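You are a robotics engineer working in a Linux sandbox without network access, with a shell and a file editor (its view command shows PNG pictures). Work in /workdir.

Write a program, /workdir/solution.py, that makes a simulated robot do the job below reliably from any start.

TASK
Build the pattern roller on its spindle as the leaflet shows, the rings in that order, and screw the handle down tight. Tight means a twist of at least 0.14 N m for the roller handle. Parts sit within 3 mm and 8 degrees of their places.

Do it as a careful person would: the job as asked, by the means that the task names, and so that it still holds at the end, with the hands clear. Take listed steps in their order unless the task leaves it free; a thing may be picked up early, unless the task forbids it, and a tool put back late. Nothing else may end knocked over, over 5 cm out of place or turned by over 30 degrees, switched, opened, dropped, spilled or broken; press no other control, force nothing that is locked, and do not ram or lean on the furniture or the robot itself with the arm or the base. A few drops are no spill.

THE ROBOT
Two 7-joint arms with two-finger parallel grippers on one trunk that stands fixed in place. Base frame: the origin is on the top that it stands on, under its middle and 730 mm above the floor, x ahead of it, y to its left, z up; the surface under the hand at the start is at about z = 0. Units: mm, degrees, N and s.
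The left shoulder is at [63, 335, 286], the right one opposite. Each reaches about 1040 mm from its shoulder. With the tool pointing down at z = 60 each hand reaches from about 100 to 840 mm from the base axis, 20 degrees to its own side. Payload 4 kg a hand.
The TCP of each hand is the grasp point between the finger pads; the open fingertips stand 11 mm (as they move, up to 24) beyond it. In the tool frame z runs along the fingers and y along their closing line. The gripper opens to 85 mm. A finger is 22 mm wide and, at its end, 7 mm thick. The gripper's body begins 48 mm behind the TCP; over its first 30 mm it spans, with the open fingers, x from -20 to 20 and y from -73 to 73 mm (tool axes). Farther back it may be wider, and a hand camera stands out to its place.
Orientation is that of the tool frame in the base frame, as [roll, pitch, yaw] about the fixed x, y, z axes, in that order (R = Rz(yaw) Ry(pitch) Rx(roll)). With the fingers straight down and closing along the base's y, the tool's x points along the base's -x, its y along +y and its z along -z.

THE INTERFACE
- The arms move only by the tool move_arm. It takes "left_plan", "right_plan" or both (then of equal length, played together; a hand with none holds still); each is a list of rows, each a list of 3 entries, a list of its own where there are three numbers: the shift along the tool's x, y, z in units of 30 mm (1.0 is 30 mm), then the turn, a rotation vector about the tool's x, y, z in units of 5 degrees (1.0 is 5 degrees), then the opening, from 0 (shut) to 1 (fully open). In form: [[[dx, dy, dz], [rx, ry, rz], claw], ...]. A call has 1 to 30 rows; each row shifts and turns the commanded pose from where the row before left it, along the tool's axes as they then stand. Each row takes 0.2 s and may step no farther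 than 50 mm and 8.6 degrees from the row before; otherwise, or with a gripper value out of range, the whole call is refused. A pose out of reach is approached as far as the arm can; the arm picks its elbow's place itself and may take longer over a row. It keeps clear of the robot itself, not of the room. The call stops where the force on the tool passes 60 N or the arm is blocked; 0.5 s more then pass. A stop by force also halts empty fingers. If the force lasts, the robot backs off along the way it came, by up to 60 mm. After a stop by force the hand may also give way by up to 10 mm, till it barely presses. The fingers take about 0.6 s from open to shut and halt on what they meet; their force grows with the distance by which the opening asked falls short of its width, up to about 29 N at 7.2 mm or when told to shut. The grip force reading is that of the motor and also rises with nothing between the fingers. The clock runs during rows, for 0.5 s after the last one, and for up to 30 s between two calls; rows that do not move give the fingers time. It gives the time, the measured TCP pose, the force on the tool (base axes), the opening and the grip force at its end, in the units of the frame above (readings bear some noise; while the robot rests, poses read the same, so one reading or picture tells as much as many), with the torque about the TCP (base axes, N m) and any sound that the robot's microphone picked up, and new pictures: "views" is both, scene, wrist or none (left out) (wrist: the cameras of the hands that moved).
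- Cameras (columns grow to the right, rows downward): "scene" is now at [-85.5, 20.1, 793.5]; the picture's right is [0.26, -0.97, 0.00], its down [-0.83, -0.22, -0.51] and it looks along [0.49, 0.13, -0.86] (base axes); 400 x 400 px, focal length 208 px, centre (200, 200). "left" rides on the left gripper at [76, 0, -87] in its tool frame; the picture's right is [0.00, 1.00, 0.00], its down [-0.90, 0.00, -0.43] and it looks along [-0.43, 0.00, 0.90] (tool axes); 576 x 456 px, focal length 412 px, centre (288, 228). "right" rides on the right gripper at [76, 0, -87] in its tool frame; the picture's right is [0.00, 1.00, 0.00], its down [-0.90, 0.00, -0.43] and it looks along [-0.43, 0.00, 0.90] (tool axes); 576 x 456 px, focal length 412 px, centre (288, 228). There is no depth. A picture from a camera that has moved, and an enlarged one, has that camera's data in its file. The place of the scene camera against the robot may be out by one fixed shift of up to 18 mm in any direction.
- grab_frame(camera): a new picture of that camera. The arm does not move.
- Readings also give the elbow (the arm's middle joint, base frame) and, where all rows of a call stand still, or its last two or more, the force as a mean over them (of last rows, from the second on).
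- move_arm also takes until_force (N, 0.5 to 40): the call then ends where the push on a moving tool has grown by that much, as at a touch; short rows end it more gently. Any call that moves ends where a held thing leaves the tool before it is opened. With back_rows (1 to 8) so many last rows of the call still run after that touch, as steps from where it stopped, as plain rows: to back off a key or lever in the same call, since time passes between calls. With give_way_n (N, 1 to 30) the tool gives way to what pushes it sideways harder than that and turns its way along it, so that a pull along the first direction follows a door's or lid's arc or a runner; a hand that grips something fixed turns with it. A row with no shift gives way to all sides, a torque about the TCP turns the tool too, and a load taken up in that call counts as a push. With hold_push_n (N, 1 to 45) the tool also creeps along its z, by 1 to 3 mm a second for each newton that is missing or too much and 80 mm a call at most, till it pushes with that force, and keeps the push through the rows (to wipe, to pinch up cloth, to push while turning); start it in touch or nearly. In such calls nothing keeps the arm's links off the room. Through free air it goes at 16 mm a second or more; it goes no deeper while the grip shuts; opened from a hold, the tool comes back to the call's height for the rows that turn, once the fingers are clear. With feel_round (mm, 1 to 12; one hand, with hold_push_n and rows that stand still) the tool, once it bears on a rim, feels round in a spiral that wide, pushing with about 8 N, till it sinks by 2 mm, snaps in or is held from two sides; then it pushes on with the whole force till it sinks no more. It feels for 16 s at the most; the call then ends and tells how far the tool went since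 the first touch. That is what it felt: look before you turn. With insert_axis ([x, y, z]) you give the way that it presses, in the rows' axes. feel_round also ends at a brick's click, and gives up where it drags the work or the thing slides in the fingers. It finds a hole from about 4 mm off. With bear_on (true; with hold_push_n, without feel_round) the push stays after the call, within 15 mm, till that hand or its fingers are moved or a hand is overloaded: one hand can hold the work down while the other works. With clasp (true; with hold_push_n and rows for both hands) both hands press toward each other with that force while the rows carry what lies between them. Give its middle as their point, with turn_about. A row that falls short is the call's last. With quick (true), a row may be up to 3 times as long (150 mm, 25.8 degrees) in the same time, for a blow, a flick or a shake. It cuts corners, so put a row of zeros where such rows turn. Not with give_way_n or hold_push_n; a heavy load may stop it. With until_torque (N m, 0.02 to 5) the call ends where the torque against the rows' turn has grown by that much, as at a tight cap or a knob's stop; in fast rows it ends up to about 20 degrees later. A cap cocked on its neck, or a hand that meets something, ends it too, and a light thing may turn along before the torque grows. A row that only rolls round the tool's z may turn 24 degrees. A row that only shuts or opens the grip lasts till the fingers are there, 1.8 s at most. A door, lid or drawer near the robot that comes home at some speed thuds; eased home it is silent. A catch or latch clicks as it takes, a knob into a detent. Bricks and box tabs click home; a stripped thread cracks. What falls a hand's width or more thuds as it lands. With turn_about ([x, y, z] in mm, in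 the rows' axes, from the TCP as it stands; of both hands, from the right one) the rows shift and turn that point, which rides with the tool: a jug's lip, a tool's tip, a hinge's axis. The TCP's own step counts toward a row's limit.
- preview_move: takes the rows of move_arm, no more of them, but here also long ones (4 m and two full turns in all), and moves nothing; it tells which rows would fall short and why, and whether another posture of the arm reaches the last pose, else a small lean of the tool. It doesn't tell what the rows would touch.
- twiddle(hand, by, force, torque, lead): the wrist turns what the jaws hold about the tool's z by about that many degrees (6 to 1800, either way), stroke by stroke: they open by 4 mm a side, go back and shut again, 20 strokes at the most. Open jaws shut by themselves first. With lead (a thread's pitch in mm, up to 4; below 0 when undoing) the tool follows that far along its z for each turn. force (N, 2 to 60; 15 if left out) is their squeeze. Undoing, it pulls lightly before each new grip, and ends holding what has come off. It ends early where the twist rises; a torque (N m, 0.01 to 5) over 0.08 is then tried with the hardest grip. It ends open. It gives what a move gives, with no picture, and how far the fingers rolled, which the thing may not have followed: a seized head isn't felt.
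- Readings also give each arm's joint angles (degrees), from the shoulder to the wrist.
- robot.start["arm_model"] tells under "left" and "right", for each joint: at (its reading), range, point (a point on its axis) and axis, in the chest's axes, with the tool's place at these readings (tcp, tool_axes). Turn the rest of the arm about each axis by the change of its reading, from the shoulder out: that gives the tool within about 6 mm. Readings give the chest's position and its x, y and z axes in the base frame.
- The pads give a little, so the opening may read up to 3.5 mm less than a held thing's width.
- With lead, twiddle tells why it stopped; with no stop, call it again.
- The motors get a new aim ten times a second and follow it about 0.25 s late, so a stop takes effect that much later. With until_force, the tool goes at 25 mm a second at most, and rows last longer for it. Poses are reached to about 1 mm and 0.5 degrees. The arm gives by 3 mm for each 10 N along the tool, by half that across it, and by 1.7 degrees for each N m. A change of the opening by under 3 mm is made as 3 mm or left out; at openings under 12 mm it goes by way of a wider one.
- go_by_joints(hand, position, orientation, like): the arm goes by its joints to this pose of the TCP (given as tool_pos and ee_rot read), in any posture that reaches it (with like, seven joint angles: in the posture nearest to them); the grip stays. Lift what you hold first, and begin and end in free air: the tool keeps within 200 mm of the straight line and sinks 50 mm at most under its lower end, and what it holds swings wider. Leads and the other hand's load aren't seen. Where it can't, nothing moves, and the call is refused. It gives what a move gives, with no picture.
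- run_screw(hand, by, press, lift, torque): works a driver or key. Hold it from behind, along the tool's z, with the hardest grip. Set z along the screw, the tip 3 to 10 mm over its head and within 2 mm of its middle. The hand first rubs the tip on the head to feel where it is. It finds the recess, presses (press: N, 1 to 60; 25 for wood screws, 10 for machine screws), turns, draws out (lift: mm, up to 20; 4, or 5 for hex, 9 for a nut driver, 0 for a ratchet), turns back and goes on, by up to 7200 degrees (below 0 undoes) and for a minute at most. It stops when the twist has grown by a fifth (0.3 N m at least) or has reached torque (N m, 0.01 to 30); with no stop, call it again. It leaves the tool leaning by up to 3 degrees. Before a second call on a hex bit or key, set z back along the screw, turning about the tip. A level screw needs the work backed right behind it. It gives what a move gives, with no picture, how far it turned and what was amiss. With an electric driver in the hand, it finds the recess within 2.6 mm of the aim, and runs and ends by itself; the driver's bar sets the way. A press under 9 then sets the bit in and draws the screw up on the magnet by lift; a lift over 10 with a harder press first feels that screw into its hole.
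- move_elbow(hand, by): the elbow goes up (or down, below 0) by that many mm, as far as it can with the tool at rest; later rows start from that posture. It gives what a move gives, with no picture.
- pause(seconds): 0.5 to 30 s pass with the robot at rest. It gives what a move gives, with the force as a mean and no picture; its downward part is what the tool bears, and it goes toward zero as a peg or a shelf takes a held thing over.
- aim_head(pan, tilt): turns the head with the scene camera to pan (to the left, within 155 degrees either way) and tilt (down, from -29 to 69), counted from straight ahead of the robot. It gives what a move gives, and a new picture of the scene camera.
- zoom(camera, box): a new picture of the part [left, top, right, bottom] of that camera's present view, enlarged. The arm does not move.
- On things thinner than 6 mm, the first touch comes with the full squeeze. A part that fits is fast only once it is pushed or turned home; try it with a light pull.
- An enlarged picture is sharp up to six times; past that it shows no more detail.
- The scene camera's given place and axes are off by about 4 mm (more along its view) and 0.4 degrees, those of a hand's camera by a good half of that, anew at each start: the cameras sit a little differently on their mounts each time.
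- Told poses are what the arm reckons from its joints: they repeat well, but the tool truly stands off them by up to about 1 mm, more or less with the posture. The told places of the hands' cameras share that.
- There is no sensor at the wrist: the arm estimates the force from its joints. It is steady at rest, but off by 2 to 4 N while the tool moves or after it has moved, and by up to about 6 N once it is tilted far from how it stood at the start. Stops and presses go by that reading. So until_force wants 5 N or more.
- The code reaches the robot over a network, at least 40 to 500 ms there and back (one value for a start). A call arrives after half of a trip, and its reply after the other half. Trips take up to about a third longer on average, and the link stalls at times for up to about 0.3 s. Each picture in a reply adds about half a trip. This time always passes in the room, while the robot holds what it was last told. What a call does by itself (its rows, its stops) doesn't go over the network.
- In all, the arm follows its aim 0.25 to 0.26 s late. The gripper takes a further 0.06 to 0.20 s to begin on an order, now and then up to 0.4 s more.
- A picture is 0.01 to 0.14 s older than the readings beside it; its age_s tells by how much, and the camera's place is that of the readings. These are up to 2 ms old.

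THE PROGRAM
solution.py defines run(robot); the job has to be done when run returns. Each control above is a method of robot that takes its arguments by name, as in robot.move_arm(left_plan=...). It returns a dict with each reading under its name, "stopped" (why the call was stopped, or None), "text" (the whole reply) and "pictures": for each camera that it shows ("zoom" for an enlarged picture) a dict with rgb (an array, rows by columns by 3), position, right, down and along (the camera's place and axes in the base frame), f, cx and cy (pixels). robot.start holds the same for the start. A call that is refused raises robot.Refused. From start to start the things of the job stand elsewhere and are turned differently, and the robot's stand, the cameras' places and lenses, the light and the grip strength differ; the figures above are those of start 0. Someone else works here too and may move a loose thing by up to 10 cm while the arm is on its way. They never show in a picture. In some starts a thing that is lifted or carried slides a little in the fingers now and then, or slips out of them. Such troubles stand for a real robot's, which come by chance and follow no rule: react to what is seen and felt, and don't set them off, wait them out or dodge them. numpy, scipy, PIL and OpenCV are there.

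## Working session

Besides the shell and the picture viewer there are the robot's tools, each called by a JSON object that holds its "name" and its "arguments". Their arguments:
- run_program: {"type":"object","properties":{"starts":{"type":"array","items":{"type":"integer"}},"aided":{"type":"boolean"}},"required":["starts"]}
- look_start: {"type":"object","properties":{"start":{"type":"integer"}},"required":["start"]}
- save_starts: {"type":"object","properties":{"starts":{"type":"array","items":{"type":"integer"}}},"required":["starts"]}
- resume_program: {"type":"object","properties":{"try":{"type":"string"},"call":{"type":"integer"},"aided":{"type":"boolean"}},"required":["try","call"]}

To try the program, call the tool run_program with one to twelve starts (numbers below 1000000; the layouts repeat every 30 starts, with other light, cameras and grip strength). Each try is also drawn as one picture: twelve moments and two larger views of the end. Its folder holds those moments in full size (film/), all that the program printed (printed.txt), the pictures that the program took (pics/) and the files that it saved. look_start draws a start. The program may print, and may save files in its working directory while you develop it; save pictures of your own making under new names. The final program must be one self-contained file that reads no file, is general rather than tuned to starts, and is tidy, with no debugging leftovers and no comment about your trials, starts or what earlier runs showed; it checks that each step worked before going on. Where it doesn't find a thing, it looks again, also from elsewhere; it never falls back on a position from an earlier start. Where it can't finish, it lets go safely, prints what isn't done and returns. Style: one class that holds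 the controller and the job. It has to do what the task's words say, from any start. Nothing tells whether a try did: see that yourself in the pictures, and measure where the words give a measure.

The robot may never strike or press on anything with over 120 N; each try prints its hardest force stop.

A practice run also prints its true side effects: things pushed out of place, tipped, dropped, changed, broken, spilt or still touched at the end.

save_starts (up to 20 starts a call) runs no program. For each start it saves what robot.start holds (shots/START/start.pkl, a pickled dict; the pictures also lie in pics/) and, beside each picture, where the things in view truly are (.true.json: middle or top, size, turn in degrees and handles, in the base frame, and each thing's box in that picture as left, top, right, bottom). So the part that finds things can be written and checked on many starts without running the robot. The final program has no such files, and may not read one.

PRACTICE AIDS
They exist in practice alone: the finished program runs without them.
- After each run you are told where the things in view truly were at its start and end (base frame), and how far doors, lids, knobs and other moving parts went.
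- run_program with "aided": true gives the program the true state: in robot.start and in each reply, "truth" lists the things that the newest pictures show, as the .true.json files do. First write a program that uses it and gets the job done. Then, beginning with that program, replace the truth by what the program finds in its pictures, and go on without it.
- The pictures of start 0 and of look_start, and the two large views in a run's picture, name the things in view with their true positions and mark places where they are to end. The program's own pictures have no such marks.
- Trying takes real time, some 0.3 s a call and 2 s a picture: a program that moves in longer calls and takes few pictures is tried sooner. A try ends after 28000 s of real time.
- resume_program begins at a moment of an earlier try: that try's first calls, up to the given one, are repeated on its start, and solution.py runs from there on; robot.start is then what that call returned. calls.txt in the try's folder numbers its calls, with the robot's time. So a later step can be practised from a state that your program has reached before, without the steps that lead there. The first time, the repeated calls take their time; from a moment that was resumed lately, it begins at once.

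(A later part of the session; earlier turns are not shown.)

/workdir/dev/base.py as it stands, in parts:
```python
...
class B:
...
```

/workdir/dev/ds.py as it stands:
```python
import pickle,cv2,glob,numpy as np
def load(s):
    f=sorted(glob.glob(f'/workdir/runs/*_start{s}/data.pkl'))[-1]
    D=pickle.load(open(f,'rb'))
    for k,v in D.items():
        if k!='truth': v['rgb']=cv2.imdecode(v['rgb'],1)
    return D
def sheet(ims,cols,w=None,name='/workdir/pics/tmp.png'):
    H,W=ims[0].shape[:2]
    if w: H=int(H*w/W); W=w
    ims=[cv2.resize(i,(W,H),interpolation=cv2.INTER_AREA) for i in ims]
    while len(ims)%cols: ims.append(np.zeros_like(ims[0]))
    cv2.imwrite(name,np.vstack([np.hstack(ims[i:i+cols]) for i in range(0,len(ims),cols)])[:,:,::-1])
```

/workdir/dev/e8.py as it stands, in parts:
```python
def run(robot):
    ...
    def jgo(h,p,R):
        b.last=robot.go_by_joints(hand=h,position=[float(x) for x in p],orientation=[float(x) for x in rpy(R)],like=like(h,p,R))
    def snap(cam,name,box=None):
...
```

View /workdir/pics/tmp.png

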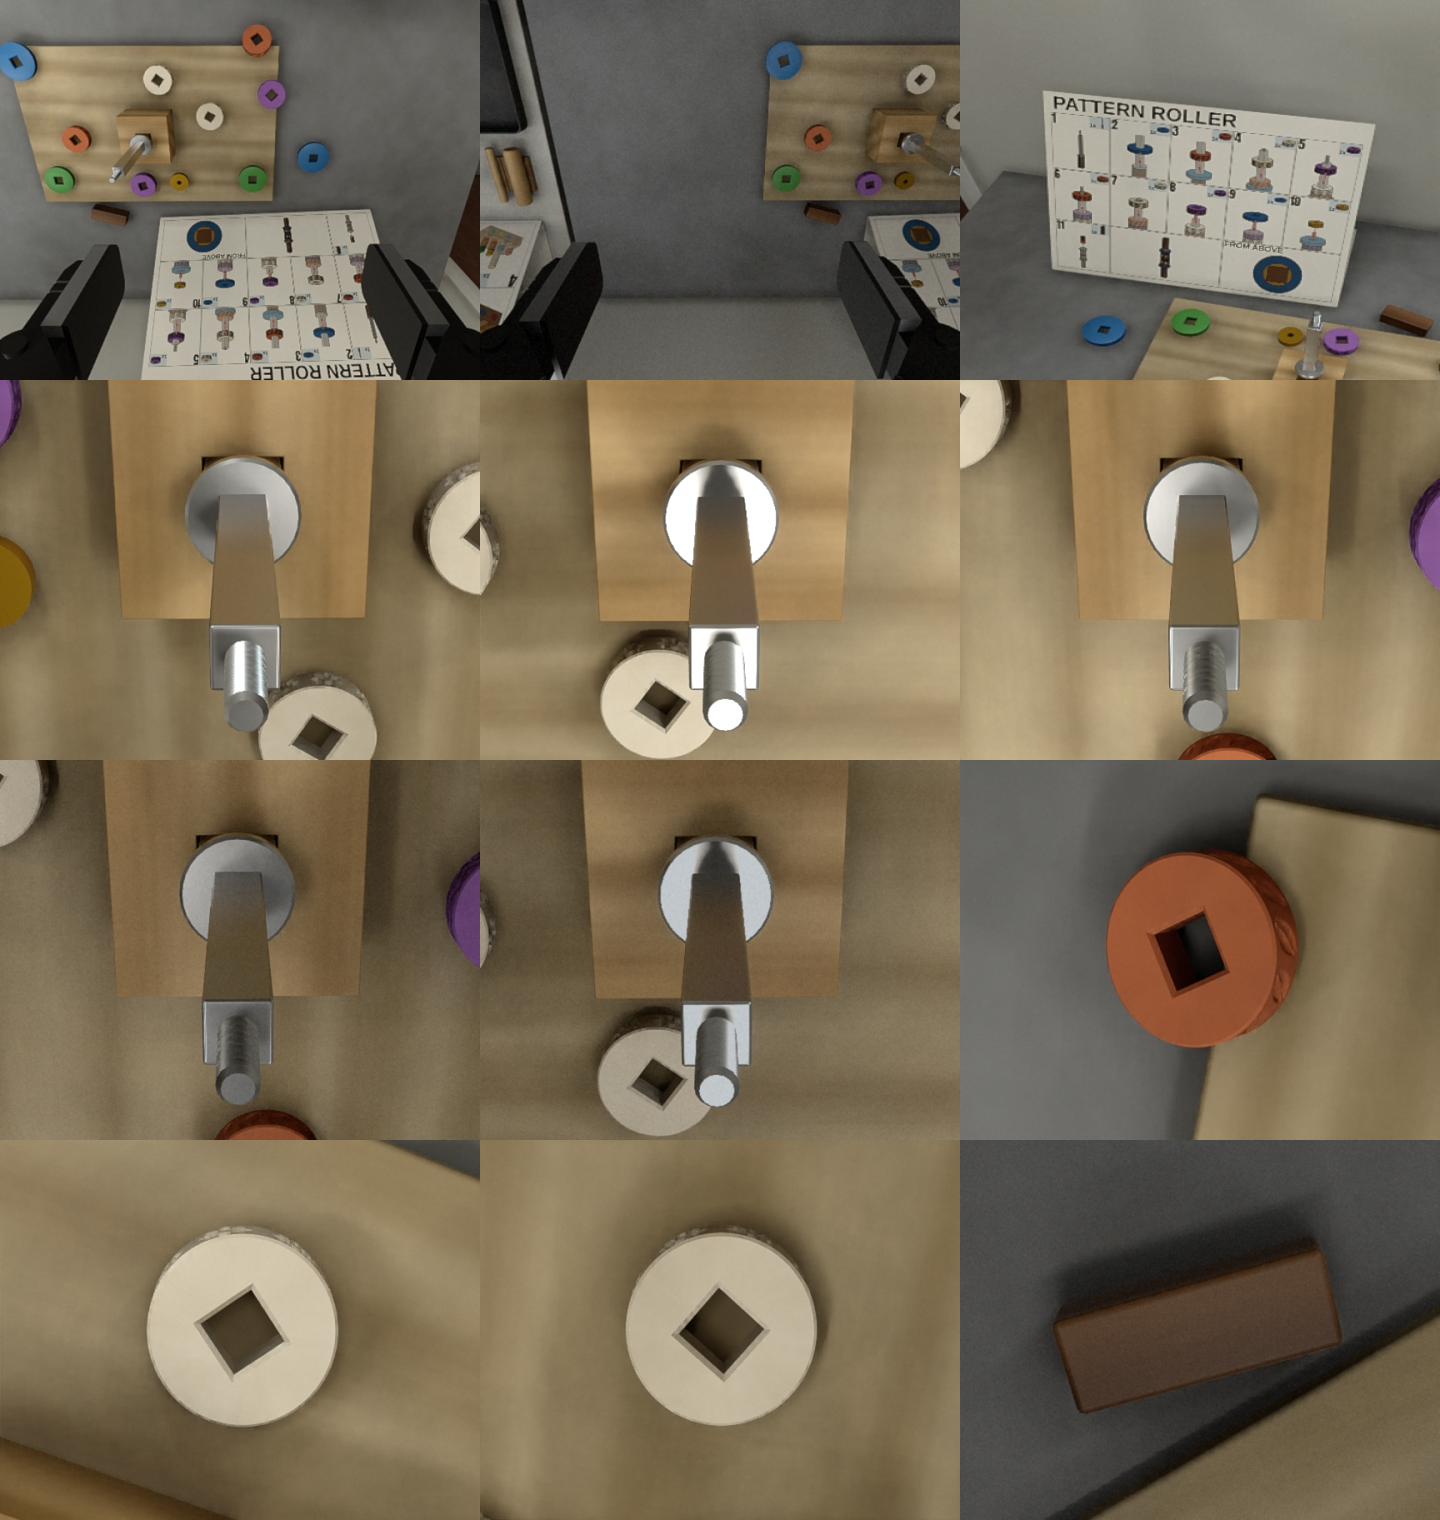

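{"name": "run_program", "arguments": {"starts": [32,37,40,41,42,44,50,51,53,54], "aided": true}}

```text
start 32: the program ran to its end; ended at 85 s after 32 calls; force stops 0; side effects: none; picture: runs/017_start32/film.png
truly, at the start (base frame, mm): blue guide ring middle [225.0, -67.0, 17.0], turned 124.0 degrees; leaf pattern ring middle [254.0, 152.0, 20.0], turned -127.0 degrees; daisy pattern ring middle [371.0, 45.0, 20.0], turned 33.0 degrees; wave pattern ring middle [269.0, 286.0, 20.0], turned 63.0 degrees; leaf pattern ring middle [475.0, 94.0, 20.0], turned -60.0 degrees; daisy pattern ring middle [343.0, 222.0, 20.0], turned -90.0 degrees; wave pattern ring middle [229.0, 30.0, 20.0], turned -113.0 degrees; blue guide ring middle [353.0, 350.0, 15.0], turned -118.0 degrees; brass collar middle [402.0, 162.0, 17.0], turned 98.0 degrees; roller handle middle [452.0, 8.0, 24.0], turned 143.0 degrees; roller spindle middle [343.0, 125.0, 121.0], turned -90.0 degrees; green guide ring middle [433.0, 305.0, 17.0], turned -90.0 degrees; pattern roller ware board middle [343.0, 125.0, 34.0], turned -90.0 degrees; pattern roller leaflet middle [619.0, 393.0, 133.0], turned -87.0 degrees; green guide ring middle [433.0, -55.0, 17.0], turned -90.0 degrees
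truly, at the end (base frame, mm): blue guide ring middle [225.0, -67.0, 17.0], turned 124.0 degrees; leaf pattern ring middle [254.0, 152.0, 20.0], turned -127.0 degrees; daisy pattern ring middle [371.0, 45.0, 20.0], turned 33.0 degrees; wave pattern ring middle [269.0, 286.0, 20.0], turned 63.0 degrees; leaf pattern ring middle [475.0, 94.0, 20.0], turned -60.0 degrees; daisy pattern ring middle [343.0, 222.0, 20.0], turned -90.0 degrees; wave pattern ring middle [229.0, 30.0, 20.0], turned -113.0 degrees; blue guide ring middle [353.0, 350.0, 15.0], turned -118.0 degrees; brass collar middle [402.0, 162.0, 17.0], turned 98.0 degrees; roller handle middle [452.0, 8.0, 24.0], turned 143.0 degrees; black tray middle [238.0, -625.0, 15.0], turned -90.0 degrees

start 37: the program ran to its end; ended at 95 s after 32 calls; force stops 0; side effects: none; picture: runs/017_start37/film.png
truly, at the start (base frame, mm): blue guide ring middle [200.0, -145.0, 16.0], turned -128.0 degrees; leaf pattern ring middle [270.0, 109.0, 20.0], turned -94.0 degrees; daisy pattern ring middle [453.0, -68.0, 20.0], turned 152.0 degrees; wave pattern ring middle [215.0, 43.0, 20.0], turned -167.0 degrees; leaf pattern ring middle [325.0, -54.0, 20.0], turned -124.0 degrees; daisy pattern ring middle [454.0, 17.0, 20.0], turned 138.0 degrees; wave pattern ring middle [332.0, -174.0, 20.0], turned 176.0 degrees; blue guide ring middle [413.0, 279.0, 5.0], turned 6.0 degrees; brass collar middle [373.0, 129.0, 17.0], turned 61.0 degrees; roller handle middle [272.0, 23.0, 24.0], turned -51.0 degrees; roller spindle middle [343.0, 25.0, 121.0], turned -90.0 degrees; green guide ring middle [433.0, -155.0, 17.0], turned -90.0 degrees; pattern roller leaflet middle [614.0, 238.0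, 133.0], turned -90.0 degrees; green guide ring middle [433.0, 205.0, 17.0], turned -90.0 degrees; pattern roller ware board middle [343.0, 25.0, 34.0], turned -90.0 degrees
truly, at the end (base frame, mm): blue guide ring middle [200.0, -145.0, 16.0], turned -128.0 degrees; leaf pattern ring middle [270.0, 109.0, 20.0], turned -94.0 degrees; daisy pattern ring middle [453.0, -68.0, 20.0], turned 152.0 degrees; wave pattern ring middle [215.0, 43.0, 20.0], turned -167.0 degrees; leaf pattern ring middle [325.0, -54.0, 20.0], turned -124.0 degrees; daisy pattern ring middle [454.0, 17.0, 20.0], turned 138.0 degrees; wave pattern ring middle [332.0, -174.0, 20.0], turned 176.0 degrees; blue guide ring middle [413.0, 279.0, 5.0], turned 6.0 degrees; brass collar middle [373.0, 129.0, 17.0], turned 61.0 degrees; roller handle middle [272.0, 23.0, 24.0], turned -51.0 degrees

start 40: the program ran to its end; ended at 104 s after 34 calls; force stops 0; side effects: none; picture: runs/017_start40/film.png
truly, at the start (base frame, mm): blue guide ring middle [273.0, -250.0, 15.0], turned 158.0 degrees; leaf pattern ring middle [238.0, 204.0, 16.0], turned 169.0 degrees; daisy pattern ring middle [489.0, -132.0, 17.0], turned -156.0 degrees; wave pattern ring middle [219.0, 83.0, 20.0], turned -7.0 degrees; leaf pattern ring middle [476.0, -21.0, 20.0], turned -32.0 degrees; daisy pattern ring middle [329.0, 60.0, 20.0], turned -166.0 degrees; wave pattern ring middle [274.0, -122.0, 20.0], turned 170.0 degrees; blue guide ring middle [434.0, 242.0, 5.0], turned 26.0 degrees; brass collar middle [339.0, -147.0, 17.0], turned 172.0 degrees; roller handle middle [269.0, -40.0, 24.0], turned 60.0 degrees; roller spindle middle [343.0, -25.0, 121.0], turned -90.0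 degrees; pattern roller leaflet middle [614.0, 259.0, 133.0], turned -89.0 degrees; green guide ring middle [433.0, -205.0, 17.0], turned -90.0 degrees; green guide ring middle [433.0, 155.0, 17.0], turned -90.0 degrees; pattern roller ware board middle [343.0, -25.0, 34.0], turned -90.0 degrees
truly, at the end (base frame, mm): blue guide ring middle [273.0, -250.0, 15.0], turned 158.0 degrees; leaf pattern ring middle [238.0, 204.0, 16.0], turned 169.0 degrees; daisy pattern ring middle [489.0, -132.0, 17.0], turned -156.0 degrees; wave pattern ring middle [219.0, 83.0, 20.0], turned -7.0 degrees; leaf pattern ring middle [476.0, -21.0, 20.0], turned -32.0 degrees; daisy pattern ring middle [329.0, 60.0, 20.0], turned -166.0 degrees; wave pattern ring middle [274.0, -122.0, 20.0], turned 170.0 degrees; blue guide ring middle [434.0, 242.0, 5.0], turned 26.0 degrees; brass collar middle [339.0, -147.0, 17.0], turned 172.0 degrees; roller handle middle [269.0, -40.0, 24.0], turned 60.0 degrees

start 41: the program ran to its end; ended at 100 s after 32 calls; force stops 0; side effects: none; picture: runs/017_start41/film.png
truly, at the start (base frame, mm): blue guide ring middle [222.0, -99.0, 17.0], turned 159.0 degrees; leaf pattern ring middle [267.0, 219.0, 20.0], turned 73.0 degrees; daisy pattern ring middle [257.0, 19.0, 20.0], turned -109.0 degrees; wave pattern ring middle [228.0, 135.0, 20.0], turned -18.0 degrees; leaf pattern ring middle [491.0, 131.0, 16.0], turned -81.0 degrees; daisy pattern ring middle [390.0, 111.0, 20.0], turned 134.0 degrees; wave pattern ring middle [332.0, -47.0, 20.0], turned 128.0 degrees; blue guide ring middle [356.0, 207.0, 17.0], turned -18.0 degrees; brass collar middle [431.0, 30.0, 17.0], turned 122.0 degrees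; roller handle middle [424.0, -34.0, 24.0], turned 15.0 degrees; pattern roller leaflet middle [628.0, 295.0, 133.0], turned -90.0 degrees; green guide ring middle [433.0, 205.0, 17.0], turned -90.0 degrees; roller spindle middle [343.0, 25.0, 121.0], turned -90.0 degrees; green guide ring middle [433.0, -155.0, 17.0], turned -90.0 degrees; pattern roller ware board middle [343.0, 25.0, 34.0], turned -90.0 degrees
truly, at the end (base frame, mm): blue guide ring middle [222.0, -99.0, 17.0], turned 159.0 degrees; leaf pattern ring middle [267.0, 219.0, 20.0], turned 73.0 degrees; daisy pattern ring middle [257.0, 19.0, 20.0], turned -109.0 degrees; wave pattern ring middle [228.0, 135.0, 20.0], turned -18.0 degrees; leaf pattern ring middle [491.0, 131.0, 16.0], turned -81.0 degrees; daisy pattern ring middle [390.0, 111.0, 20.0], turned 134.0 degrees; wave pattern ring middle [332.0, -47.0, 20.0], turned 128.0 degrees; blue guide ring middle [356.0, 207.0, 17.0], turned -18.0 degrees; brass collar middle [431.0, 30.0, 17.0], turned 122.0 degrees; roller handle middle [424.0, -34.0, 24.0], turned 15.0 degrees

start 42: the program ran to its end; ended at 111 s after 32 calls; force stops 0; side effects: none; picture: runs/017_start42/film.png
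truly, at the start (base frame, mm): blue guide ring middle [198.0, -232.0, 15.0], turned -5.0 degrees; leaf pattern ring middle [241.0, 184.0, 20.0], turned -1.0 degrees; daisy pattern ring middle [321.0, -252.0, 17.0], turned -45.0 degrees; wave pattern ring middle [424.0, 78.0, 20.0], turned -138.0 degrees; leaf pattern ring middle [424.0, -43.0, 20.0], turned 107.0 degrees; daisy pattern ring middle [250.0, 68.0, 20.0], turned 7.0 degrees; wave pattern ring middle [326.0, -147.0, 20.0], turned 38.0 degrees; blue guide ring middle [347.0, 273.0, 5.0], turned 71.0 degrees; brass collar middle [268.0, -11.0, 17.0], turned 163.0 degrees; roller handle middle [425.0, 18.0, 24.0], turned 113.0 degrees; roller spindle middle [343.0, -25.0, 121.0], turned -90.0 degrees; pattern roller ware board middle [343.0, -25.0, 34.0], turned -90.0 degrees; green guide ring middle [433.0, 155.0, 17.0], turned -90.0 degrees; stout former middle [428.0, -703.0, 21.0], turned -90.0 degrees; pattern roller leaflet middle [604.0, 242.0, 133.0], turned -91.0 degrees; former rest middle [428.0, -720.0, 6.0], turned -90.0 degrees
truly, at the end (base frame, mm): blue guide ring middle [198.0, -232.0, 15.0], turned -5.0 degrees; leaf pattern ring middle [241.0, 184.0, 20.0], turned -1.0 degrees; daisy pattern ring middle [321.0, -252.0, 17.0], turned -45.0 degrees; wave pattern ring middle [424.0, 78.0, 20.0], turned -138.0 degrees; leaf pattern ring middle [424.0, -43.0, 20.0], turned 107.0 degrees; daisy pattern ring middle [250.0, 68.0, 20.0], turned 7.0 degrees; wave pattern ring middle [326.0, -147.0, 20.0], turned 38.0 degrees; blue guide ring middle [347.0, 273.0, 5.0], turned 71.0 degrees; brass collar middle [268.0, -11.0, 17.0], turned 163.0 degrees; roller handle middle [425.0, 18.0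, 24.0], turned 113.0 degrees

start 44: the program ran to its end; ended at 87 s after 30 calls; force stops 0; side effects: none; picture: runs/017_start44/film.png
truly, at the start (base frame, mm): blue guide ring middle [458.0, 42.0, 17.0], turned 163.0 degrees; leaf pattern ring middle [240.0, 203.0, 20.0], turned -76.0 degrees; daisy pattern ring middle [215.0, -194.0, 20.0], turned -76.0 degrees; wave pattern ring middle [264.0, 58.0, 20.0], turned 147.0 degrees; leaf pattern ring middle [320.0, -147.0, 20.0], turned 81.0 degrees; daisy pattern ring middle [343.0, 122.0, 20.0], turned -90.0 degrees; wave pattern ring middle [449.0, -87.0, 20.0], turned 11.0 degrees; blue guide ring middle [371.0, 317.0, 5.0], turned 166.0 degrees; brass collar middle [492.0, 124.0, 13.0], turned 154.0 degrees; roller handle middle [260.0, -125.0, 24.0], turned -173.0 degrees; roller spindle middle [343.0, 25.0, 121.0], turned -90.0 degrees; green guide ring middle [433.0, 205.0, 17.0], turned -90.0 degrees; pattern roller leaflet middle [628.0, 295.0, 133.0], turned -90.0 degrees; pattern roller ware board middle [343.0, 25.0, 34.0], turned -90.0 degrees; green guide ring middle [433.0, -155.0, 17.0], turned -90.0 degrees
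truly, at the end (base frame, mm): blue guide ring middle [458.0, 42.0, 17.0], turned 163.0 degrees; leaf pattern ring middle [240.0, 203.0, 20.0], turned -76.0 degrees; daisy pattern ring middle [215.0, -194.0, 20.0], turned -76.0 degrees; wave pattern ring middle [264.0, 58.0, 20.0], turned 147.0 degrees; leaf pattern ring middle [320.0, -147.0, 20.0], turned 81.0 degrees; daisy pattern ring middle [343.0, 122.0, 20.0], turned -90.0 degrees; wave pattern ring middle [449.0, -87.0, 20.0], turned 11.0 degrees; blue guide ring middle [371.0, 317.0, 5.0], turned 166.0 degrees; brass collar middle [492.0, 124.0, 13.0], turned 154.0 degrees; roller handle middle [260.0, -125.0, 24.0], turned -173.0 degrees

start 50: the program ran to its end; ended at 111 s after 30 calls; force stops 0; side effects: none; picture: runs/017_start50/film.png
truly, at the start (base frame, mm): blue guide ring middle [179.0, -289.0, 17.0], turned 87.0 degrees; leaf pattern ring middle [174.0, -194.0, 20.0], turned 111.0 degrees; daisy pattern ring middle [144.0, -109.0, 16.0], turned 137.0 degrees; wave pattern ring middle [225.0, 17.0, 20.0], turned 37.0 degrees; leaf pattern ring middle [221.0, -78.0, 20.0], turned 60.0 degrees; daisy pattern ring middle [367.0, -65.0, 20.0], turned 48.0 degrees; wave pattern ring middle [320.0, -177.0, 20.0], turned -91.0 degrees; blue guide ring middle [305.0, 74.0, 17.0], turned -79.0 degrees; brass collar middle [439.0, -156.0, 14.0], turned -90.0 degrees; roller handle middle [155.0, -36.0, 24.0], turned 180.0 degrees; roller spindle middle [293.0, -75.0, 121.0], turned -90.0 degrees; green guide ring middle [383.0, -255.0, 17.0], turned -90.0 degrees; green guide ring middle [383.0, 105.0, 17.0], turned -90.0 degrees; pattern roller ware board middle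 [293.0, -75.0, 34.0], turned -90.0 degrees; pattern roller leaflet middle [559.0, 217.0, 133.0], turned -93.0 degrees; stout former middle [378.0, -753.0, 21.0], turned -90.0 degrees
truly, at the end (base frame, mm): blue guide ring middle [179.0, -289.0, 17.0], turned 87.0 degrees; leaf pattern ring middle [174.0, -194.0, 20.0], turned 111.0 degrees; daisy pattern ring middle [144.0, -109.0, 16.0], turned 137.0 degrees; wave pattern ring middle [225.0, 17.0, 20.0], turned 37.0 degrees; leaf pattern ring middle [221.0, -78.0, 20.0], turned 60.0 degrees; daisy pattern ring middle [367.0, -65.0, 20.0], turned 48.0 degrees; wave pattern ring middle [320.0, -177.0, 20.0], turned -91.0 degrees; blue guide ring middle [305.0, 74.0, 17.0], turned -79.0 degrees; brass collar middle [439.0, -156.0, 14.0], turned -90.0 degrees; roller handle middle [155.0, -36.0, 24.0], turned 180.0 degrees

start 51: the program crashed; ended at 13 s after 7 calls; force stops 0; side effects: none; picture: runs/017_start51/film.png
truly, at the start (base frame, mm): blue guide ring middle [216.0, -88.0, 17.0], turned -126.0 degrees; leaf pattern ring middle [195.0, 39.0, 16.0], turned 40.0 degrees; daisy pattern ring middle [240.0, 128.0, 20.0], turned -120.0 degrees; wave pattern ring middle [193.0, 267.0, 16.0], turned -32.0 degrees; leaf pattern ring middle [438.0, 150.0, 20.0], turned 176.0 degrees; daisy pattern ring middle [431.0, 223.0, 20.0], turned -142.0 degrees; wave pattern ring middle [307.0, -59.0, 20.0], turned 93.0 degrees; blue guide ring middle [343.0, 305.0, 17.0], turned -90.0 degrees; brass collar middle [375.0, 34.0, 17.0], turned 95.0 degrees; roller handle middle [308.0, 67.0, 24.0], turned -19.0 degrees; roller spindle middle [343.0, 125.0, 121.0], turned -90.0 degrees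; green guide ring middle [433.0, -55.0, 17.0], turned -90.0 degrees; pattern roller ware board middle [343.0, 125.0, 34.0], turned -90.0 degrees; green guide ring middle [433.0, 305.0, 17.0], turned -90.0 degrees
truly, at the end (base frame, mm): blue guide ring middle [216.0, -88.0, 17.0], turned -126.0 degrees; leaf pattern ring middle [195.0, 39.0, 16.0], turned 40.0 degrees; daisy pattern ring middle [240.0, 128.0, 20.0], turned -120.0 degrees; wave pattern ring middle [193.0, 267.0, 16.0], turned -32.0 degrees; leaf pattern ring middle [438.0, 150.0, 20.0], turned 176.0 degrees; daisy pattern ring middle [431.0, 223.0, 20.0], turned -142.0 degrees; wave pattern ring middle [307.0, -59.0, 20.0], turned 93.0 degrees; blue guide ring middle [343.0, 305.0, 17.0], turned -90.0 degrees; brass collar middle [375.0, 34.0, 17.0], turned 95.0 degrees; roller handle middle [308.0, 67.0, 24.0], turned -19.0 degrees; black tray middle [238.0, -625.0, 15.0], turned -90.0 degrees
Traceback (most recent call last):
  File "solution.py", line 92, in run
    lf=[t for t in parts if 'leaflet' in t['name']][0]
       ~~~~~~~~~~~~~~~~~~~~~~~~~~~~~~~~~~~~~~~~~~~~^^^
IndexError: list index out of range

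start 53: the program ran to its end; ended at 102 s after 34 calls; force stops 0; side effects: none; picture: runs/017_start53/film.png
truly, at the start (base frame, mm): blue guide ring middle [210.0, -154.0, 14.0], turned 175.0 degrees; leaf pattern ring middle [168.0, 299.0, 18.0], turned -148.0 degrees; daisy pattern ring middle [383.0, 77.0, 20.0], turned 166.0 degrees; wave pattern ring middle [154.0, -5.0, 20.0], turned -13.0 degrees; leaf pattern ring middle [221.0, 111.0, 20.0], turned 31.0 degrees; daisy pattern ring middle [419.0, -29.0, 20.0], turned 65.0 degrees; wave pattern ring middle [293.0, -105.0, 20.0], turned -90.0 degrees; blue guide ring middle [297.0, 280.0, 17.0], turned 82.0 degrees; brass collar middle [313.0, -29.0, 17.0], turned -40.0 degrees; roller handle middle [147.0, 85.0, 23.0], turned 180.0 degrees; roller spindle middle [293.0, 75.0, 121.0], turned -90.0 degrees; pattern roller leaflet middle [558.0, 269.0, 133.0], turned -87.0 degrees; green guide ring middle [383.0, 255.0, 17.0], turned -90.0 degrees; pattern roller ware board middle [293.0, 75.0, 34.0], turned -90.0 degrees; green guide ring middle [383.0, -105.0, 17.0], turned -90.0 degrees
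truly, at the end (base frame, mm): blue guide ring middle [210.0, -154.0, 14.0], turned 175.0 degrees; leaf pattern ring middle [168.0, 299.0, 18.0], turned -148.0 degrees; daisy pattern ring middle [383.0, 77.0, 20.0], turned 166.0 degrees; wave pattern ring middle [154.0, -5.0, 20.0], turned -13.0 degrees; leaf pattern ring middle [221.0, 111.0, 20.0], turned 31.0 degrees; daisy pattern ring middle [419.0, -29.0, 20.0], turned 65.0 degrees; wave pattern ring middle [293.0, -105.0, 20.0], turned -90.0 degrees; blue guide ring middle [297.0, 280.0, 17.0], turned 82.0 degrees; brass collar middle [313.0, -29.0, 17.0], turned -40.0 degrees; roller handle middle [147.0, 85.0, 23.0], turned 180.0 degrees; stout former middle [378.0, -603.0, 21.0], turned -90.0 degrees

start 54: the program crashed; ended at 15 s after 7 calls; force stops 0; side effects: none; picture: runs/017_start54/film.png
truly, at the start (base frame, mm): blue guide ring middle [235.0, 44.0, 17.0], turned 74.0 degrees; leaf pattern ring middle [205.0, 212.0, 20.0], turned 36.0 degrees; daisy pattern ring middle [426.0, -69.0, 20.0], turned -43.0 degrees; wave pattern ring middle [339.0, -39.0, 20.0], turned -166.0 degrees; leaf pattern ring middle [326.0, 110.0, 20.0], turned 48.0 degrees; daisy pattern ring middle [422.0, 14.0, 20.0], turned 33.0 degrees; wave pattern ring middle [362.0, -202.0, 17.0], turned -139.0 degrees; blue guide ring middle [355.0, 330.0, 5.0], turned 0.0 degrees; brass collar middle [492.0, 50.0, 13.0], turned -175.0 degrees; roller handle middle [267.0, -166.0, 24.0], turned 171.0 degrees; roller spindle middle [343.0, 25.0, 121.0], turned -90.0 degrees; green guide ring middle [433.0, -155.0, 17.0], turned -90.0 degrees; pattern roller ware board middle [343.0, 25.0,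 34.0], turned -90.0 degrees; green guide ring middle [433.0, 205.0, 17.0], turned -90.0 degrees
truly, at the end (base frame, mm): blue guide ring middle [235.0, 44.0, 17.0], turned 74.0 degrees; leaf pattern ring middle [205.0, 212.0, 20.0], turned 36.0 degrees; daisy pattern ring middle [426.0, -69.0, 20.0], turned -43.0 degrees; wave pattern ring middle [339.0, -39.0, 20.0], turned -166.0 degrees; leaf pattern ring middle [326.0, 110.0, 20.0], turned 48.0 degrees; daisy pattern ring middle [422.0, 14.0, 20.0], turned 33.0 degrees; wave pattern ring middle [362.0, -202.0, 17.0], turned -139.0 degrees; blue guide ring middle [355.0, 330.0, 5.0], turned 0.0 degrees; brass collar middle [492.0, 50.0, 13.0], turned -175.0 degrees; roller handle middle [267.0, -166.0, 24.0], turned 171.0 degrees
Traceback (most recent call last):
  File "solution.py", line 92, in run
    lf=[t for t in parts if 'leaflet' in t['name']][0]
       ~~~~~~~~~~~~~~~~~~~~~~~~~~~~~~~~~~~~~~~~~~~~^^^
IndexError: list index out of range
```

```bash
cd /workdir; cd dev && python3 -c "
from ds import *
S=[30,32,37,40,41,42,44,50,53]
sheet([load(s)['leaflet']['rgb'] for s in S],3,400)
"
```

```text
(no output)
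```

View /workdir/pics/tmp.png

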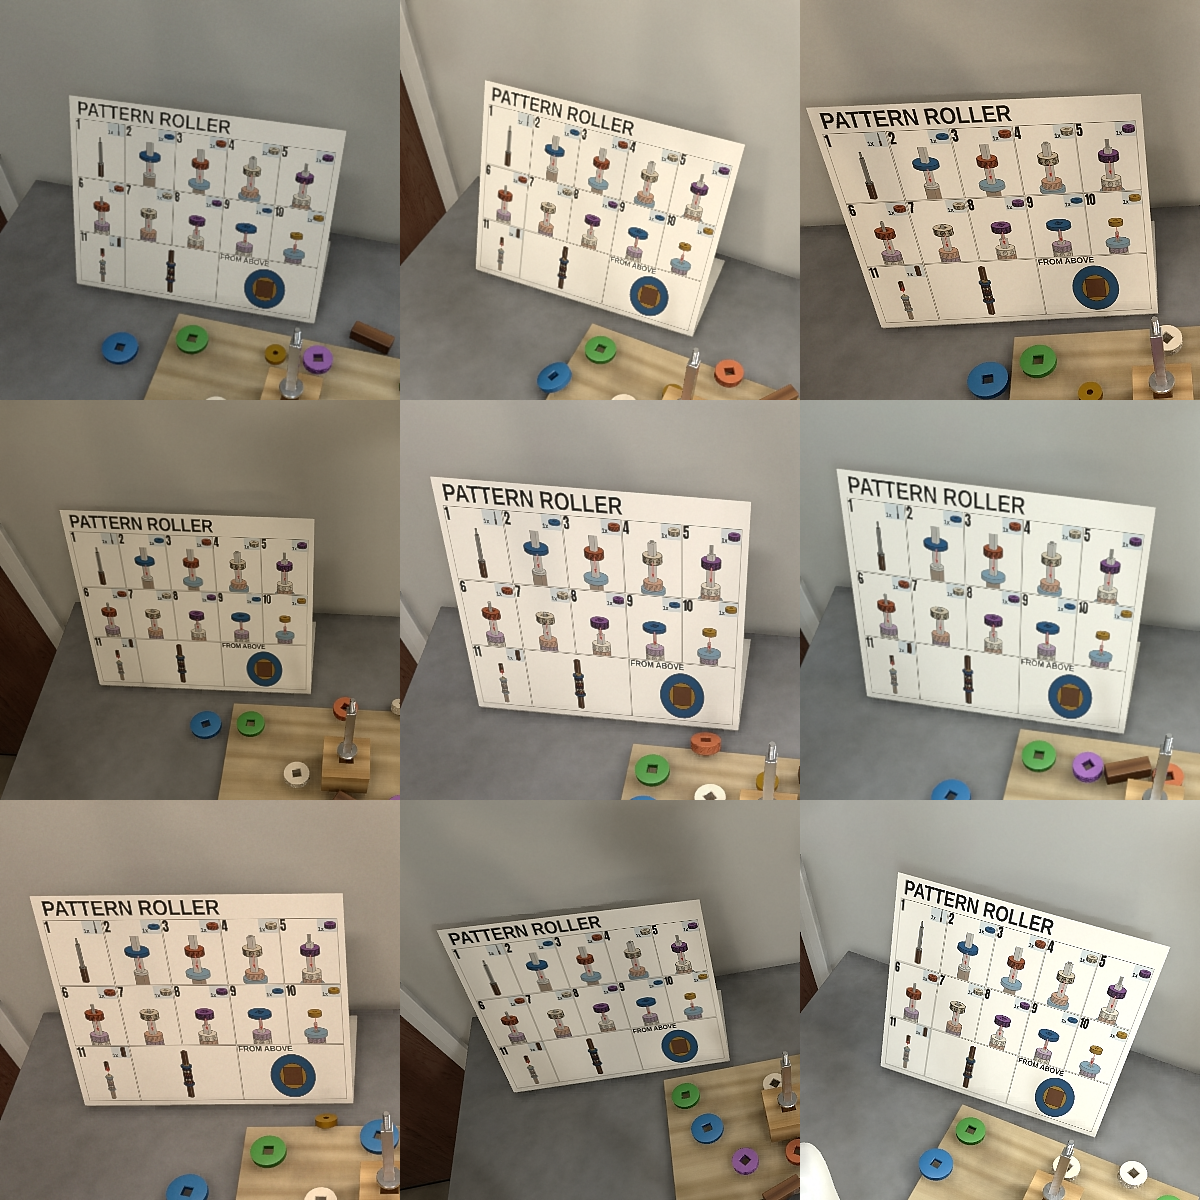

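```bash
cd /workdir; cat > dev/vis.py <<'E'
from collections import namedtuple
from types import SimpleNamespace

import cv2
import numpy as np
from scipy import ndimage
from scipy.spatial.transform import Rotation

X, Y, Z = np.eye(3)


def unit(v):
    return v / np.linalg.norm(v, axis=-1, keepdims=True)


def turn(axis, degrees):
    return Rotation.from_rotvec(np.radians(degrees) * np.asarray(axis, float)).as_matrix()


def pose(p=(0, 0, 0), R=np.eye(3)):
    T = np.eye(4)
    T[:3, :3], T[:3, 3] = R, p
    return T


def carry(T, points):
    return np.asarray(points, float) @ T[:3, :3].T + T[:3, 3]


def nudge(T, step):
    """T moved by step[:3] and turned by the rotation vector step[3:], in its own axes."""
    return T @ pose(step[:3], Rotation.from_rotvec(step[3:]).as_matrix())


def offset(A, B):
    """The step that nudges pose A to pose B."""
    D = np.linalg.inv(A) @ B
    return np.r_[D[:3, 3], Rotation.from_matrix(D[:3, :3]).as_rotvec()]


def make_view(picture, mount=np.zeros(6)):
    axes = np.column_stack([picture[k] for k in ("right", "down", "along")])
    told = pose(picture["position"], Rotation.from_matrix(axes).as_matrix())
    log = np.log(cv2.GaussianBlur(picture["rgb"].astype(np.float32), (0, 0), 0.9) + 8)
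    tone = np.dstack([log[..., 0] - log[..., 1], log[..., 2] - log[..., 1], log.mean(axis=2)])
    return SimpleNamespace(told=told, cam=nudge(told, mount), f=picture["f"], tone=tone, rgb=picture["rgb"],
                           centre=np.array([picture["cx"], picture["cy"]]) - 0.5)


def project(view, points):
    q = carry(np.linalg.inv(view.cam), points)
    return view.centre + view.f * q[..., :2] / np.maximum(q[..., 2:], 1)


def back_project(view, pixels, z):
    rays = np.insert((np.asarray(pixels, float) - view.centre) / view.f, 2, 1, axis=-1) @ view.cam[:3, :3].T
    return view.cam[:3, 3] + rays * (z - view.cam[2, 3]) / rays[..., 2:]


def sample(image, pixels):
    pixels = np.asarray(pixels, np.float32)
    return cv2.remap(image, pixels[..., 0], pixels[..., 1], cv2.INTER_LINEAR, borderMode=cv2.BORDER_REPLICATE)


def circle(radius, z, count):
    a = (np.arange(count) + 0.5) * 2 * np.pi / count
    out = np.column_stack([np.cos(a), np.sin(a), 0 * a])
    return radius * out + z * Z, np.cross(Z, out)


def line(a, b, count):
    a, b = np.array(a, float), np.array(b, float)
    return a + np.linspace(0.08, 0.92, count)[:, None] * (b - a), np.tile(unit(b - a), (count, 1))


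def square(side, z, count):
    corners = [side / 2 * np.array(c) + z * Z for c in ((1, 1, 0), (-1, 1, 0), (-1, -1, 0), (1, -1, 0))]
    return join(*(line(corners[i - 1], corners[i], count) for i in range(4)))


def join(*edges):
    return tuple(np.vstack(part) for part in zip(*edges))


def keep(edge, wanted):
    return edge[0][wanted], edge[1][wanted]


def disc_edges(diameter, height):
    def edges(eye):
        up = np.sign(eye[2]) * (height / 2 - 0.3)
        far = circle(diameter / 2 - 0.1, -up, 60)
        facing = np.sum(unit(far[0] * [1, 1, 0]) * unit(eye - far[0]), axis=1) > 0.05
        return join(circle(diameter / 2 - 0.1, up, 90), keep(far, facing))
    return edges


def box_edges(size, rounding):
    half = np.array(size) / 2 - rounding

    def edges(eye):
        found = []
        for i, j, k in ((0, 1, 2), (1, 2, 0), (2, 0, 1)):
            for sj in (-1, 1):
                for sk in (-1, 1):
                    middle = np.zeros(3)
                    middle[j], middle[k] = sj * half[j], sk * half[k]
                    along = np.eye(3)[i]
                    for side in (-1, 1):
                        out = side * unit(np.cross(along, eye - middle))
                        out = unit(out + rounding / np.linalg.norm(eye - middle) * unit(eye - middle))
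                        if out[j] * sj > 0 and out[k] * sk > 0:
                            rim = middle + rounding * out
                            found.append(line(rim - half[i] * along, rim + half[i] * along, int(half[i]) + 4))
        return join(*found)
    return edges


def edge_profiles(view, T, edges, reach):
    """Colour contrast across the model's visible edges, up to `reach` mm to either side."""
    eye = carry(np.linalg.inv(T), view.cam[:3, 3])
    points, along = edges(eye)
    normals = unit(np.cross(along, points - eye))
    at = project(view, carry(T, points))
    across = project(view, carry(T, points + normals)) - at
    tangent = unit(project(view, carry(T, points + along)) - at)
    across -= tangent * np.sum(across * tangent, axis=1, keepdims=True)
    scale = np.median(np.linalg.norm(across, axis=1))
    steps = np.arange(-int(reach * scale) - 3, int(reach * scale) + 4) / scale
    pixels = at[:, None] + steps[:, None] * across[:, None]
    tones = sum(sample(view.tone, pixels + shift * tangent[:, None]) for shift in (-2, 0, 2)) / 3
    contrast = np.linalg.norm((tones[:, 2:] - tones[:, :-2]) * [2, 1.5, 1], axis=2)
    seen = np.all((at > 2) & (at < np.array(view.tone.shape[1::-1]) - 3), axis=1)
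    return points[seen], normals[seen], steps[1:-1], contrast[seen]


def find_edges(view, T, edges, reach):
    """For each model edge point: how far off along its normal the picture's edge is, and how clear."""
    points, normals, steps, contrast = edge_profiles(view, T, edges, reach)
    inner = contrast[:, 1:-1]
    clear = inner / (inner + 0.12) * ((inner >= contrast[:, :-2]) & (inner > contrast[:, 2:]))
    best = np.argmax(clear * np.exp(-0.5 * (steps[1:-1] / (0.7 * reach)) ** 2), axis=1)
    rows = np.arange(len(best))
    a, b, c = (contrast[rows, best + i] for i in range(3))
    shift = np.clip((a - c) / np.minimum(2 * (a - 2 * b + c), -1e-6), -0.5, 0.5)
    return points, normals, steps[best + 1] + shift * (steps[1] - steps[0]), clear[rows, best]


def fit(views, edges, guess, spread, reach=4.0, mount=None):
    """Fit a model's pose to pictures. `spread` is the guess's uncertainty (mm, degrees; model axes).

    With `mount`, the camera's offset on the hand is refined too. Returns pose, score and mount.
    """
    T = guess
    trust = 1 / (np.r_[spread, 3, 3, 3, 0.3, 0.3, 0.3] * np.tile([1, 1, 1, *[np.pi / 180] * 3], 2)) ** 2
    score = 0.0
    for width in np.r_[np.geomspace(reach, 0.6, 9), 0.6, 0.6]:
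        info, pull, marks = np.diag(trust), -trust * np.r_[offset(guess, T), np.zeros(6) if mount is None else mount], []
        for view in views:
            if mount is not None:
                view.cam = nudge(view.told, mount)
            points, normals, miss, clear = find_edges(view, T, edges, width)
            J = np.hstack([normals, np.cross(points, normals), np.zeros((len(points), 6))])
            if mount is not None:
                seen = np.linalg.inv(view.cam) @ T
                towards = normals @ seen[:3, :3].T
                J[:, 6:] = -np.hstack([towards, np.cross(carry(seen, points), towards)])
            weight = clear ** 2 / (1 + (miss / (0.4 * width)) ** 2) / (0.5 * width) ** 2
            info, pull = info + J.T @ (J * weight[:, None]), pull + J.T @ (miss * weight)
            marks.append(clear * np.exp(-0.5 * (miss / 0.35) ** 2))
        if sum(map(len, marks)) < 20:
            return guess, 0.0, mount
        step = np.linalg.solve(info, pull)
        T, score = nudge(T, step[:6]), float(np.mean(np.concatenate(marks)))
        if mount is not None:
            mount = mount + step[6:]
    return T, score, mount


def draw(view, T, edges, img=None, col=(255, 0, 255)):
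    img = view.rgb.copy() if img is None else img
    pts = edges(carry(np.linalg.inv(T), view.cam[:3, 3]))[0]
    for u in project(view, carry(T, pts)):
        cv2.circle(img, tuple(np.round(u * 16).astype(int)), 18, col, -1, cv2.LINE_AA, 4)
    return img
E
cd dev && cat > t1.py <<'E'
from vis import *; from ds import *
import sys
def bar_edges(eye,low=91):
    side=np.array([-eye[1],eye[0],0])/np.hypot(*eye[:2]); front=np.array([eye[0],eye[1],0])/np.hypot(*eye[:2])
    base=circle(4,224,24); 
    E=[circle(3,225,24),keep(base,base[0]@front<0)]
    for s in(-1,1): E.append(line(4*s*side+200*Z,4*s*side+224*Z,6))
    top=square(14,197.8,8)
    def hidden(e,r,z0,z1):
        p=e[0]; hid=np.zeros(len(p),bool)
        for z in np.linspace(z0,z1,30):
            q=p+(eye-p)*((z-p[:,2:])/(eye[2]-p[:,2:])); hid|=(np.hypot(q[:,0],q[:,1])<r)&(z>p[:,2])
        return keep(e,~hid)
    E.append(hidden(top,4.5,198,225))
    for c in ((7,7),(7,-7),(-7,7),(-7,-7)):
        if eye[0]*c[0]>49 or eye[1]*c[1]>49: E.append(line([*c,low],[*c,197],8))
    E.append(hidden(circle(17,90.6,48),9.5,91,198))
    return join(*E)
def block_edges(eye): return square(80,67,10)
if __name__=='__main__':
  ims=[]
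  for s in [30,32,37,40,41,42,44,50,53]:
    D=load(s); sp=np.array([t for t in D['truth'] if t['name']=='roller spindle'][0]['centre'])*[1,1,0]
    for h in('left','right'):
        V=[make_view(D[f'sp_{h}_{k}']) for k in range(3)]
        T,sc,m=fit(V,bar_edges,pose(sp),[3,3,.05,1,1,3],reach=5,mount=np.zeros(6))
        sing=[fit([v],bar_edges,T,[3,3,3,.05,.05,3],reach=1) for v in V]
        print(s,h,'%.2f'%sc,np.round(carry(T,[0,0,210])-sp,2)[:2],np.round(np.degrees(offset(pose(sp),T)[3:]),2),'mount',np.round(m[:3],1),np.round(np.degrees(m[3:]),2),'single',[np.round(carry(x[0],[0,0,210])-carry(T,[0,0,210]),1).tolist() for x in sing])
        if s in(32,40,50): ims+=[draw(v,T,bar_edges)[60:,150:430] for v in V]
  sheet(ims,6,250)
E
time python3 t1.py
```

```text
30 left 0.60 [0.45 0.57] [-0.01 -0.19  0.41] mount [-1.4 -2.3 -5.3] [-0.6   0.13  0.09] single [[-0.0, -0.4, 0.9], [-0.1, -0.0, -0.5], [0.0, -0.7, -1.5]]
30 right 0.61 [-0.07  0.9 ] [-0.18 -0.18  0.38] mount [-0.2 -0.5 -6.6] [-0.43  0.16  0.09] single [[-0.0, -0.2, -0.4], [-0.5, -0.0, -1.3], [-0.0, -0.1, 0.4]]
32 left 0.61 [ 0.31 -0.01] [-0.16 -0.24  0.93] mount [ 1.2  0.1 -7.3] [-0.4  -0.18 -0.09] single [[-0.0, -0.1, 0.1], [-0.3, -0.0, -0.9], [-0.0, -0.5, -0.9]]
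32 right 0.55 [0.12 0.52] [-0.02 -0.16  0.15] mount [ 0.8 -2.6 -7.4] [-0.37  0.35  0.15] single [[-0.0, -0.5, -0.9], [-0.6, -0.0, -1.8], [-0.0, 0.1, 0.3]]
37 left 0.59 [0.05 0.36] [-0.03 -0.02 -0.13] mount [ 1.7 -3.4 -3.7] [-0.78 -0.11 -0.08] single [[-0.0, -0.0, 0.1], [-0.3, 0.0, -1.0], [-0.0, -0.1, 0.1]]
37 right 0.62 [-0.62  0.93] [ 0.01 -0.04  0.12] mount [ 0.3 -1.8 -3.9] [-0.63 -0.08 -0.03] single [[0.0, 0.1, 0.7], [0.1, 0.1, 0.1], [-0.0, 0.1, -0.4]]
40 left 0.61 [ 0.36 -0.45] [-0.21 -0.16  0.44] mount [ 1.3 -1.4 -3.5] [-0.6  -0.19 -0.1 ] single [[0.0, -0.2, 0.8], [-0.1, -0.1, -0.4], [-0.0, -0.0, -0.2]]
40 right 0.61 [-0.3  0.4] [-0.02 -0.13 -0.05] mount [ 2.  -4.2 -4.6] [-0.64 -0.33 -0.19] single [[0.0, 0.1, 0.4], [-0.2, 0.0, -0.4], [0.0, 0.2, -0.6]]
41 left 0.59 [-0.1   0.27] [-0.03 -0.14  0.28] mount [ 1.2 -4.2 -2.6] [-0.61 -0.05 -0.05] single [[0.0, -0.0, 0.5], [-0.1, -0.1, -0.3], [-0.0, 0.0, -0.1]]
41 right 0.57 [-0.62  0.19] [-0.36 -0.2   0.37] mount [ 1.1  1.8 -7.5] [-0.41 -0.04 -0.03] single [[0.0, -0.1, -0.1], [-0.2, 0.0, -0.6], [-0.0, -0.0, -0.1]]
42 left 0.59 [ 0.3  -0.41] [-0.2  -0.13  0.35] mount [-1.7 -0.8 -3. ] [-0.37 -0.17 -0.04] single [[-0.0, 0.0, -0.1], [-0.0, 0.0, -0.2], [-0.0, -0.1, -0.1]]
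42 right 0.59 [-0.35  0.81] [0.12 0.04 0.18] mount [ 0.  -3.1 -9. ] [-0.5  -0.18 -0.09] single [[0.0, 0.0, 0.0], [-0.7, 0.1, -1.4], [-0.0, 0.1, -0.4]]
44 left 0.59 [-0.3   0.37] [ 0.08 -0.07 -0.05] mount [-1.3 -1.7 -5.9] [-0.53 -0.03 -0.01] single [[-0.0, 0.1, -0.1], [-0.3, 0.0, -0.9], [-0.0, 0.1, 0.4]]
44 right 0.58 [-0.85 -0.8 ] [-0.19 -0.22  0.3 ] mount [-1.8 -1.2 -7.1] [-0.54  0.09  0.07] single [[0.0, -0.2, -0.4], [-0.4, -0.0, -0.9], [-0.0, -0.5, 0.8]]
50 left 0.60 [-0.24  0.28] [-0.19 -0.21  1.01] mount [-1.  -0.2 -0.4] [-0.36  0.03  0.05] single [[0.0, -0.1, 0.2], [-0.2, -0.0, -0.1], [0.0, -0.1, -0.4]]
50 right 0.58 [-0.08 -0.6 ] [-0.05 -0.03  0.35] mount [-1.3 -0.9 -4.3] [-0.5   0.01  0.03] single [[-0.0, 0.1, 0.4], [-0.3, -0.0, -0.9], [0.0, 0.1, -0.1]]
53 left 0.61 [-0.33  0.42] [-0.09  0.01  0.24] mount [ 0.9 -1.5 -5.7] [-0.36 -0.07 -0.05] single [[0.2, 0.3, -0.9], [-0.1, -0.0, 0.1], [-0.0, -0.2, -0.7]]
53 right 0.60 [-0.72 -0.67] [-0.11  0.01 -0.27] mount [-0.7 -1.  -8.4] [-0.45 -0.08 -0.03] single [[-0.0, -0.3, -0.8], [0.2, -0.1, 0.5], [0.0, 0.3, -0.7]]
real	0m2.987s
user	0m3.017s
sys	0m0.089s
```

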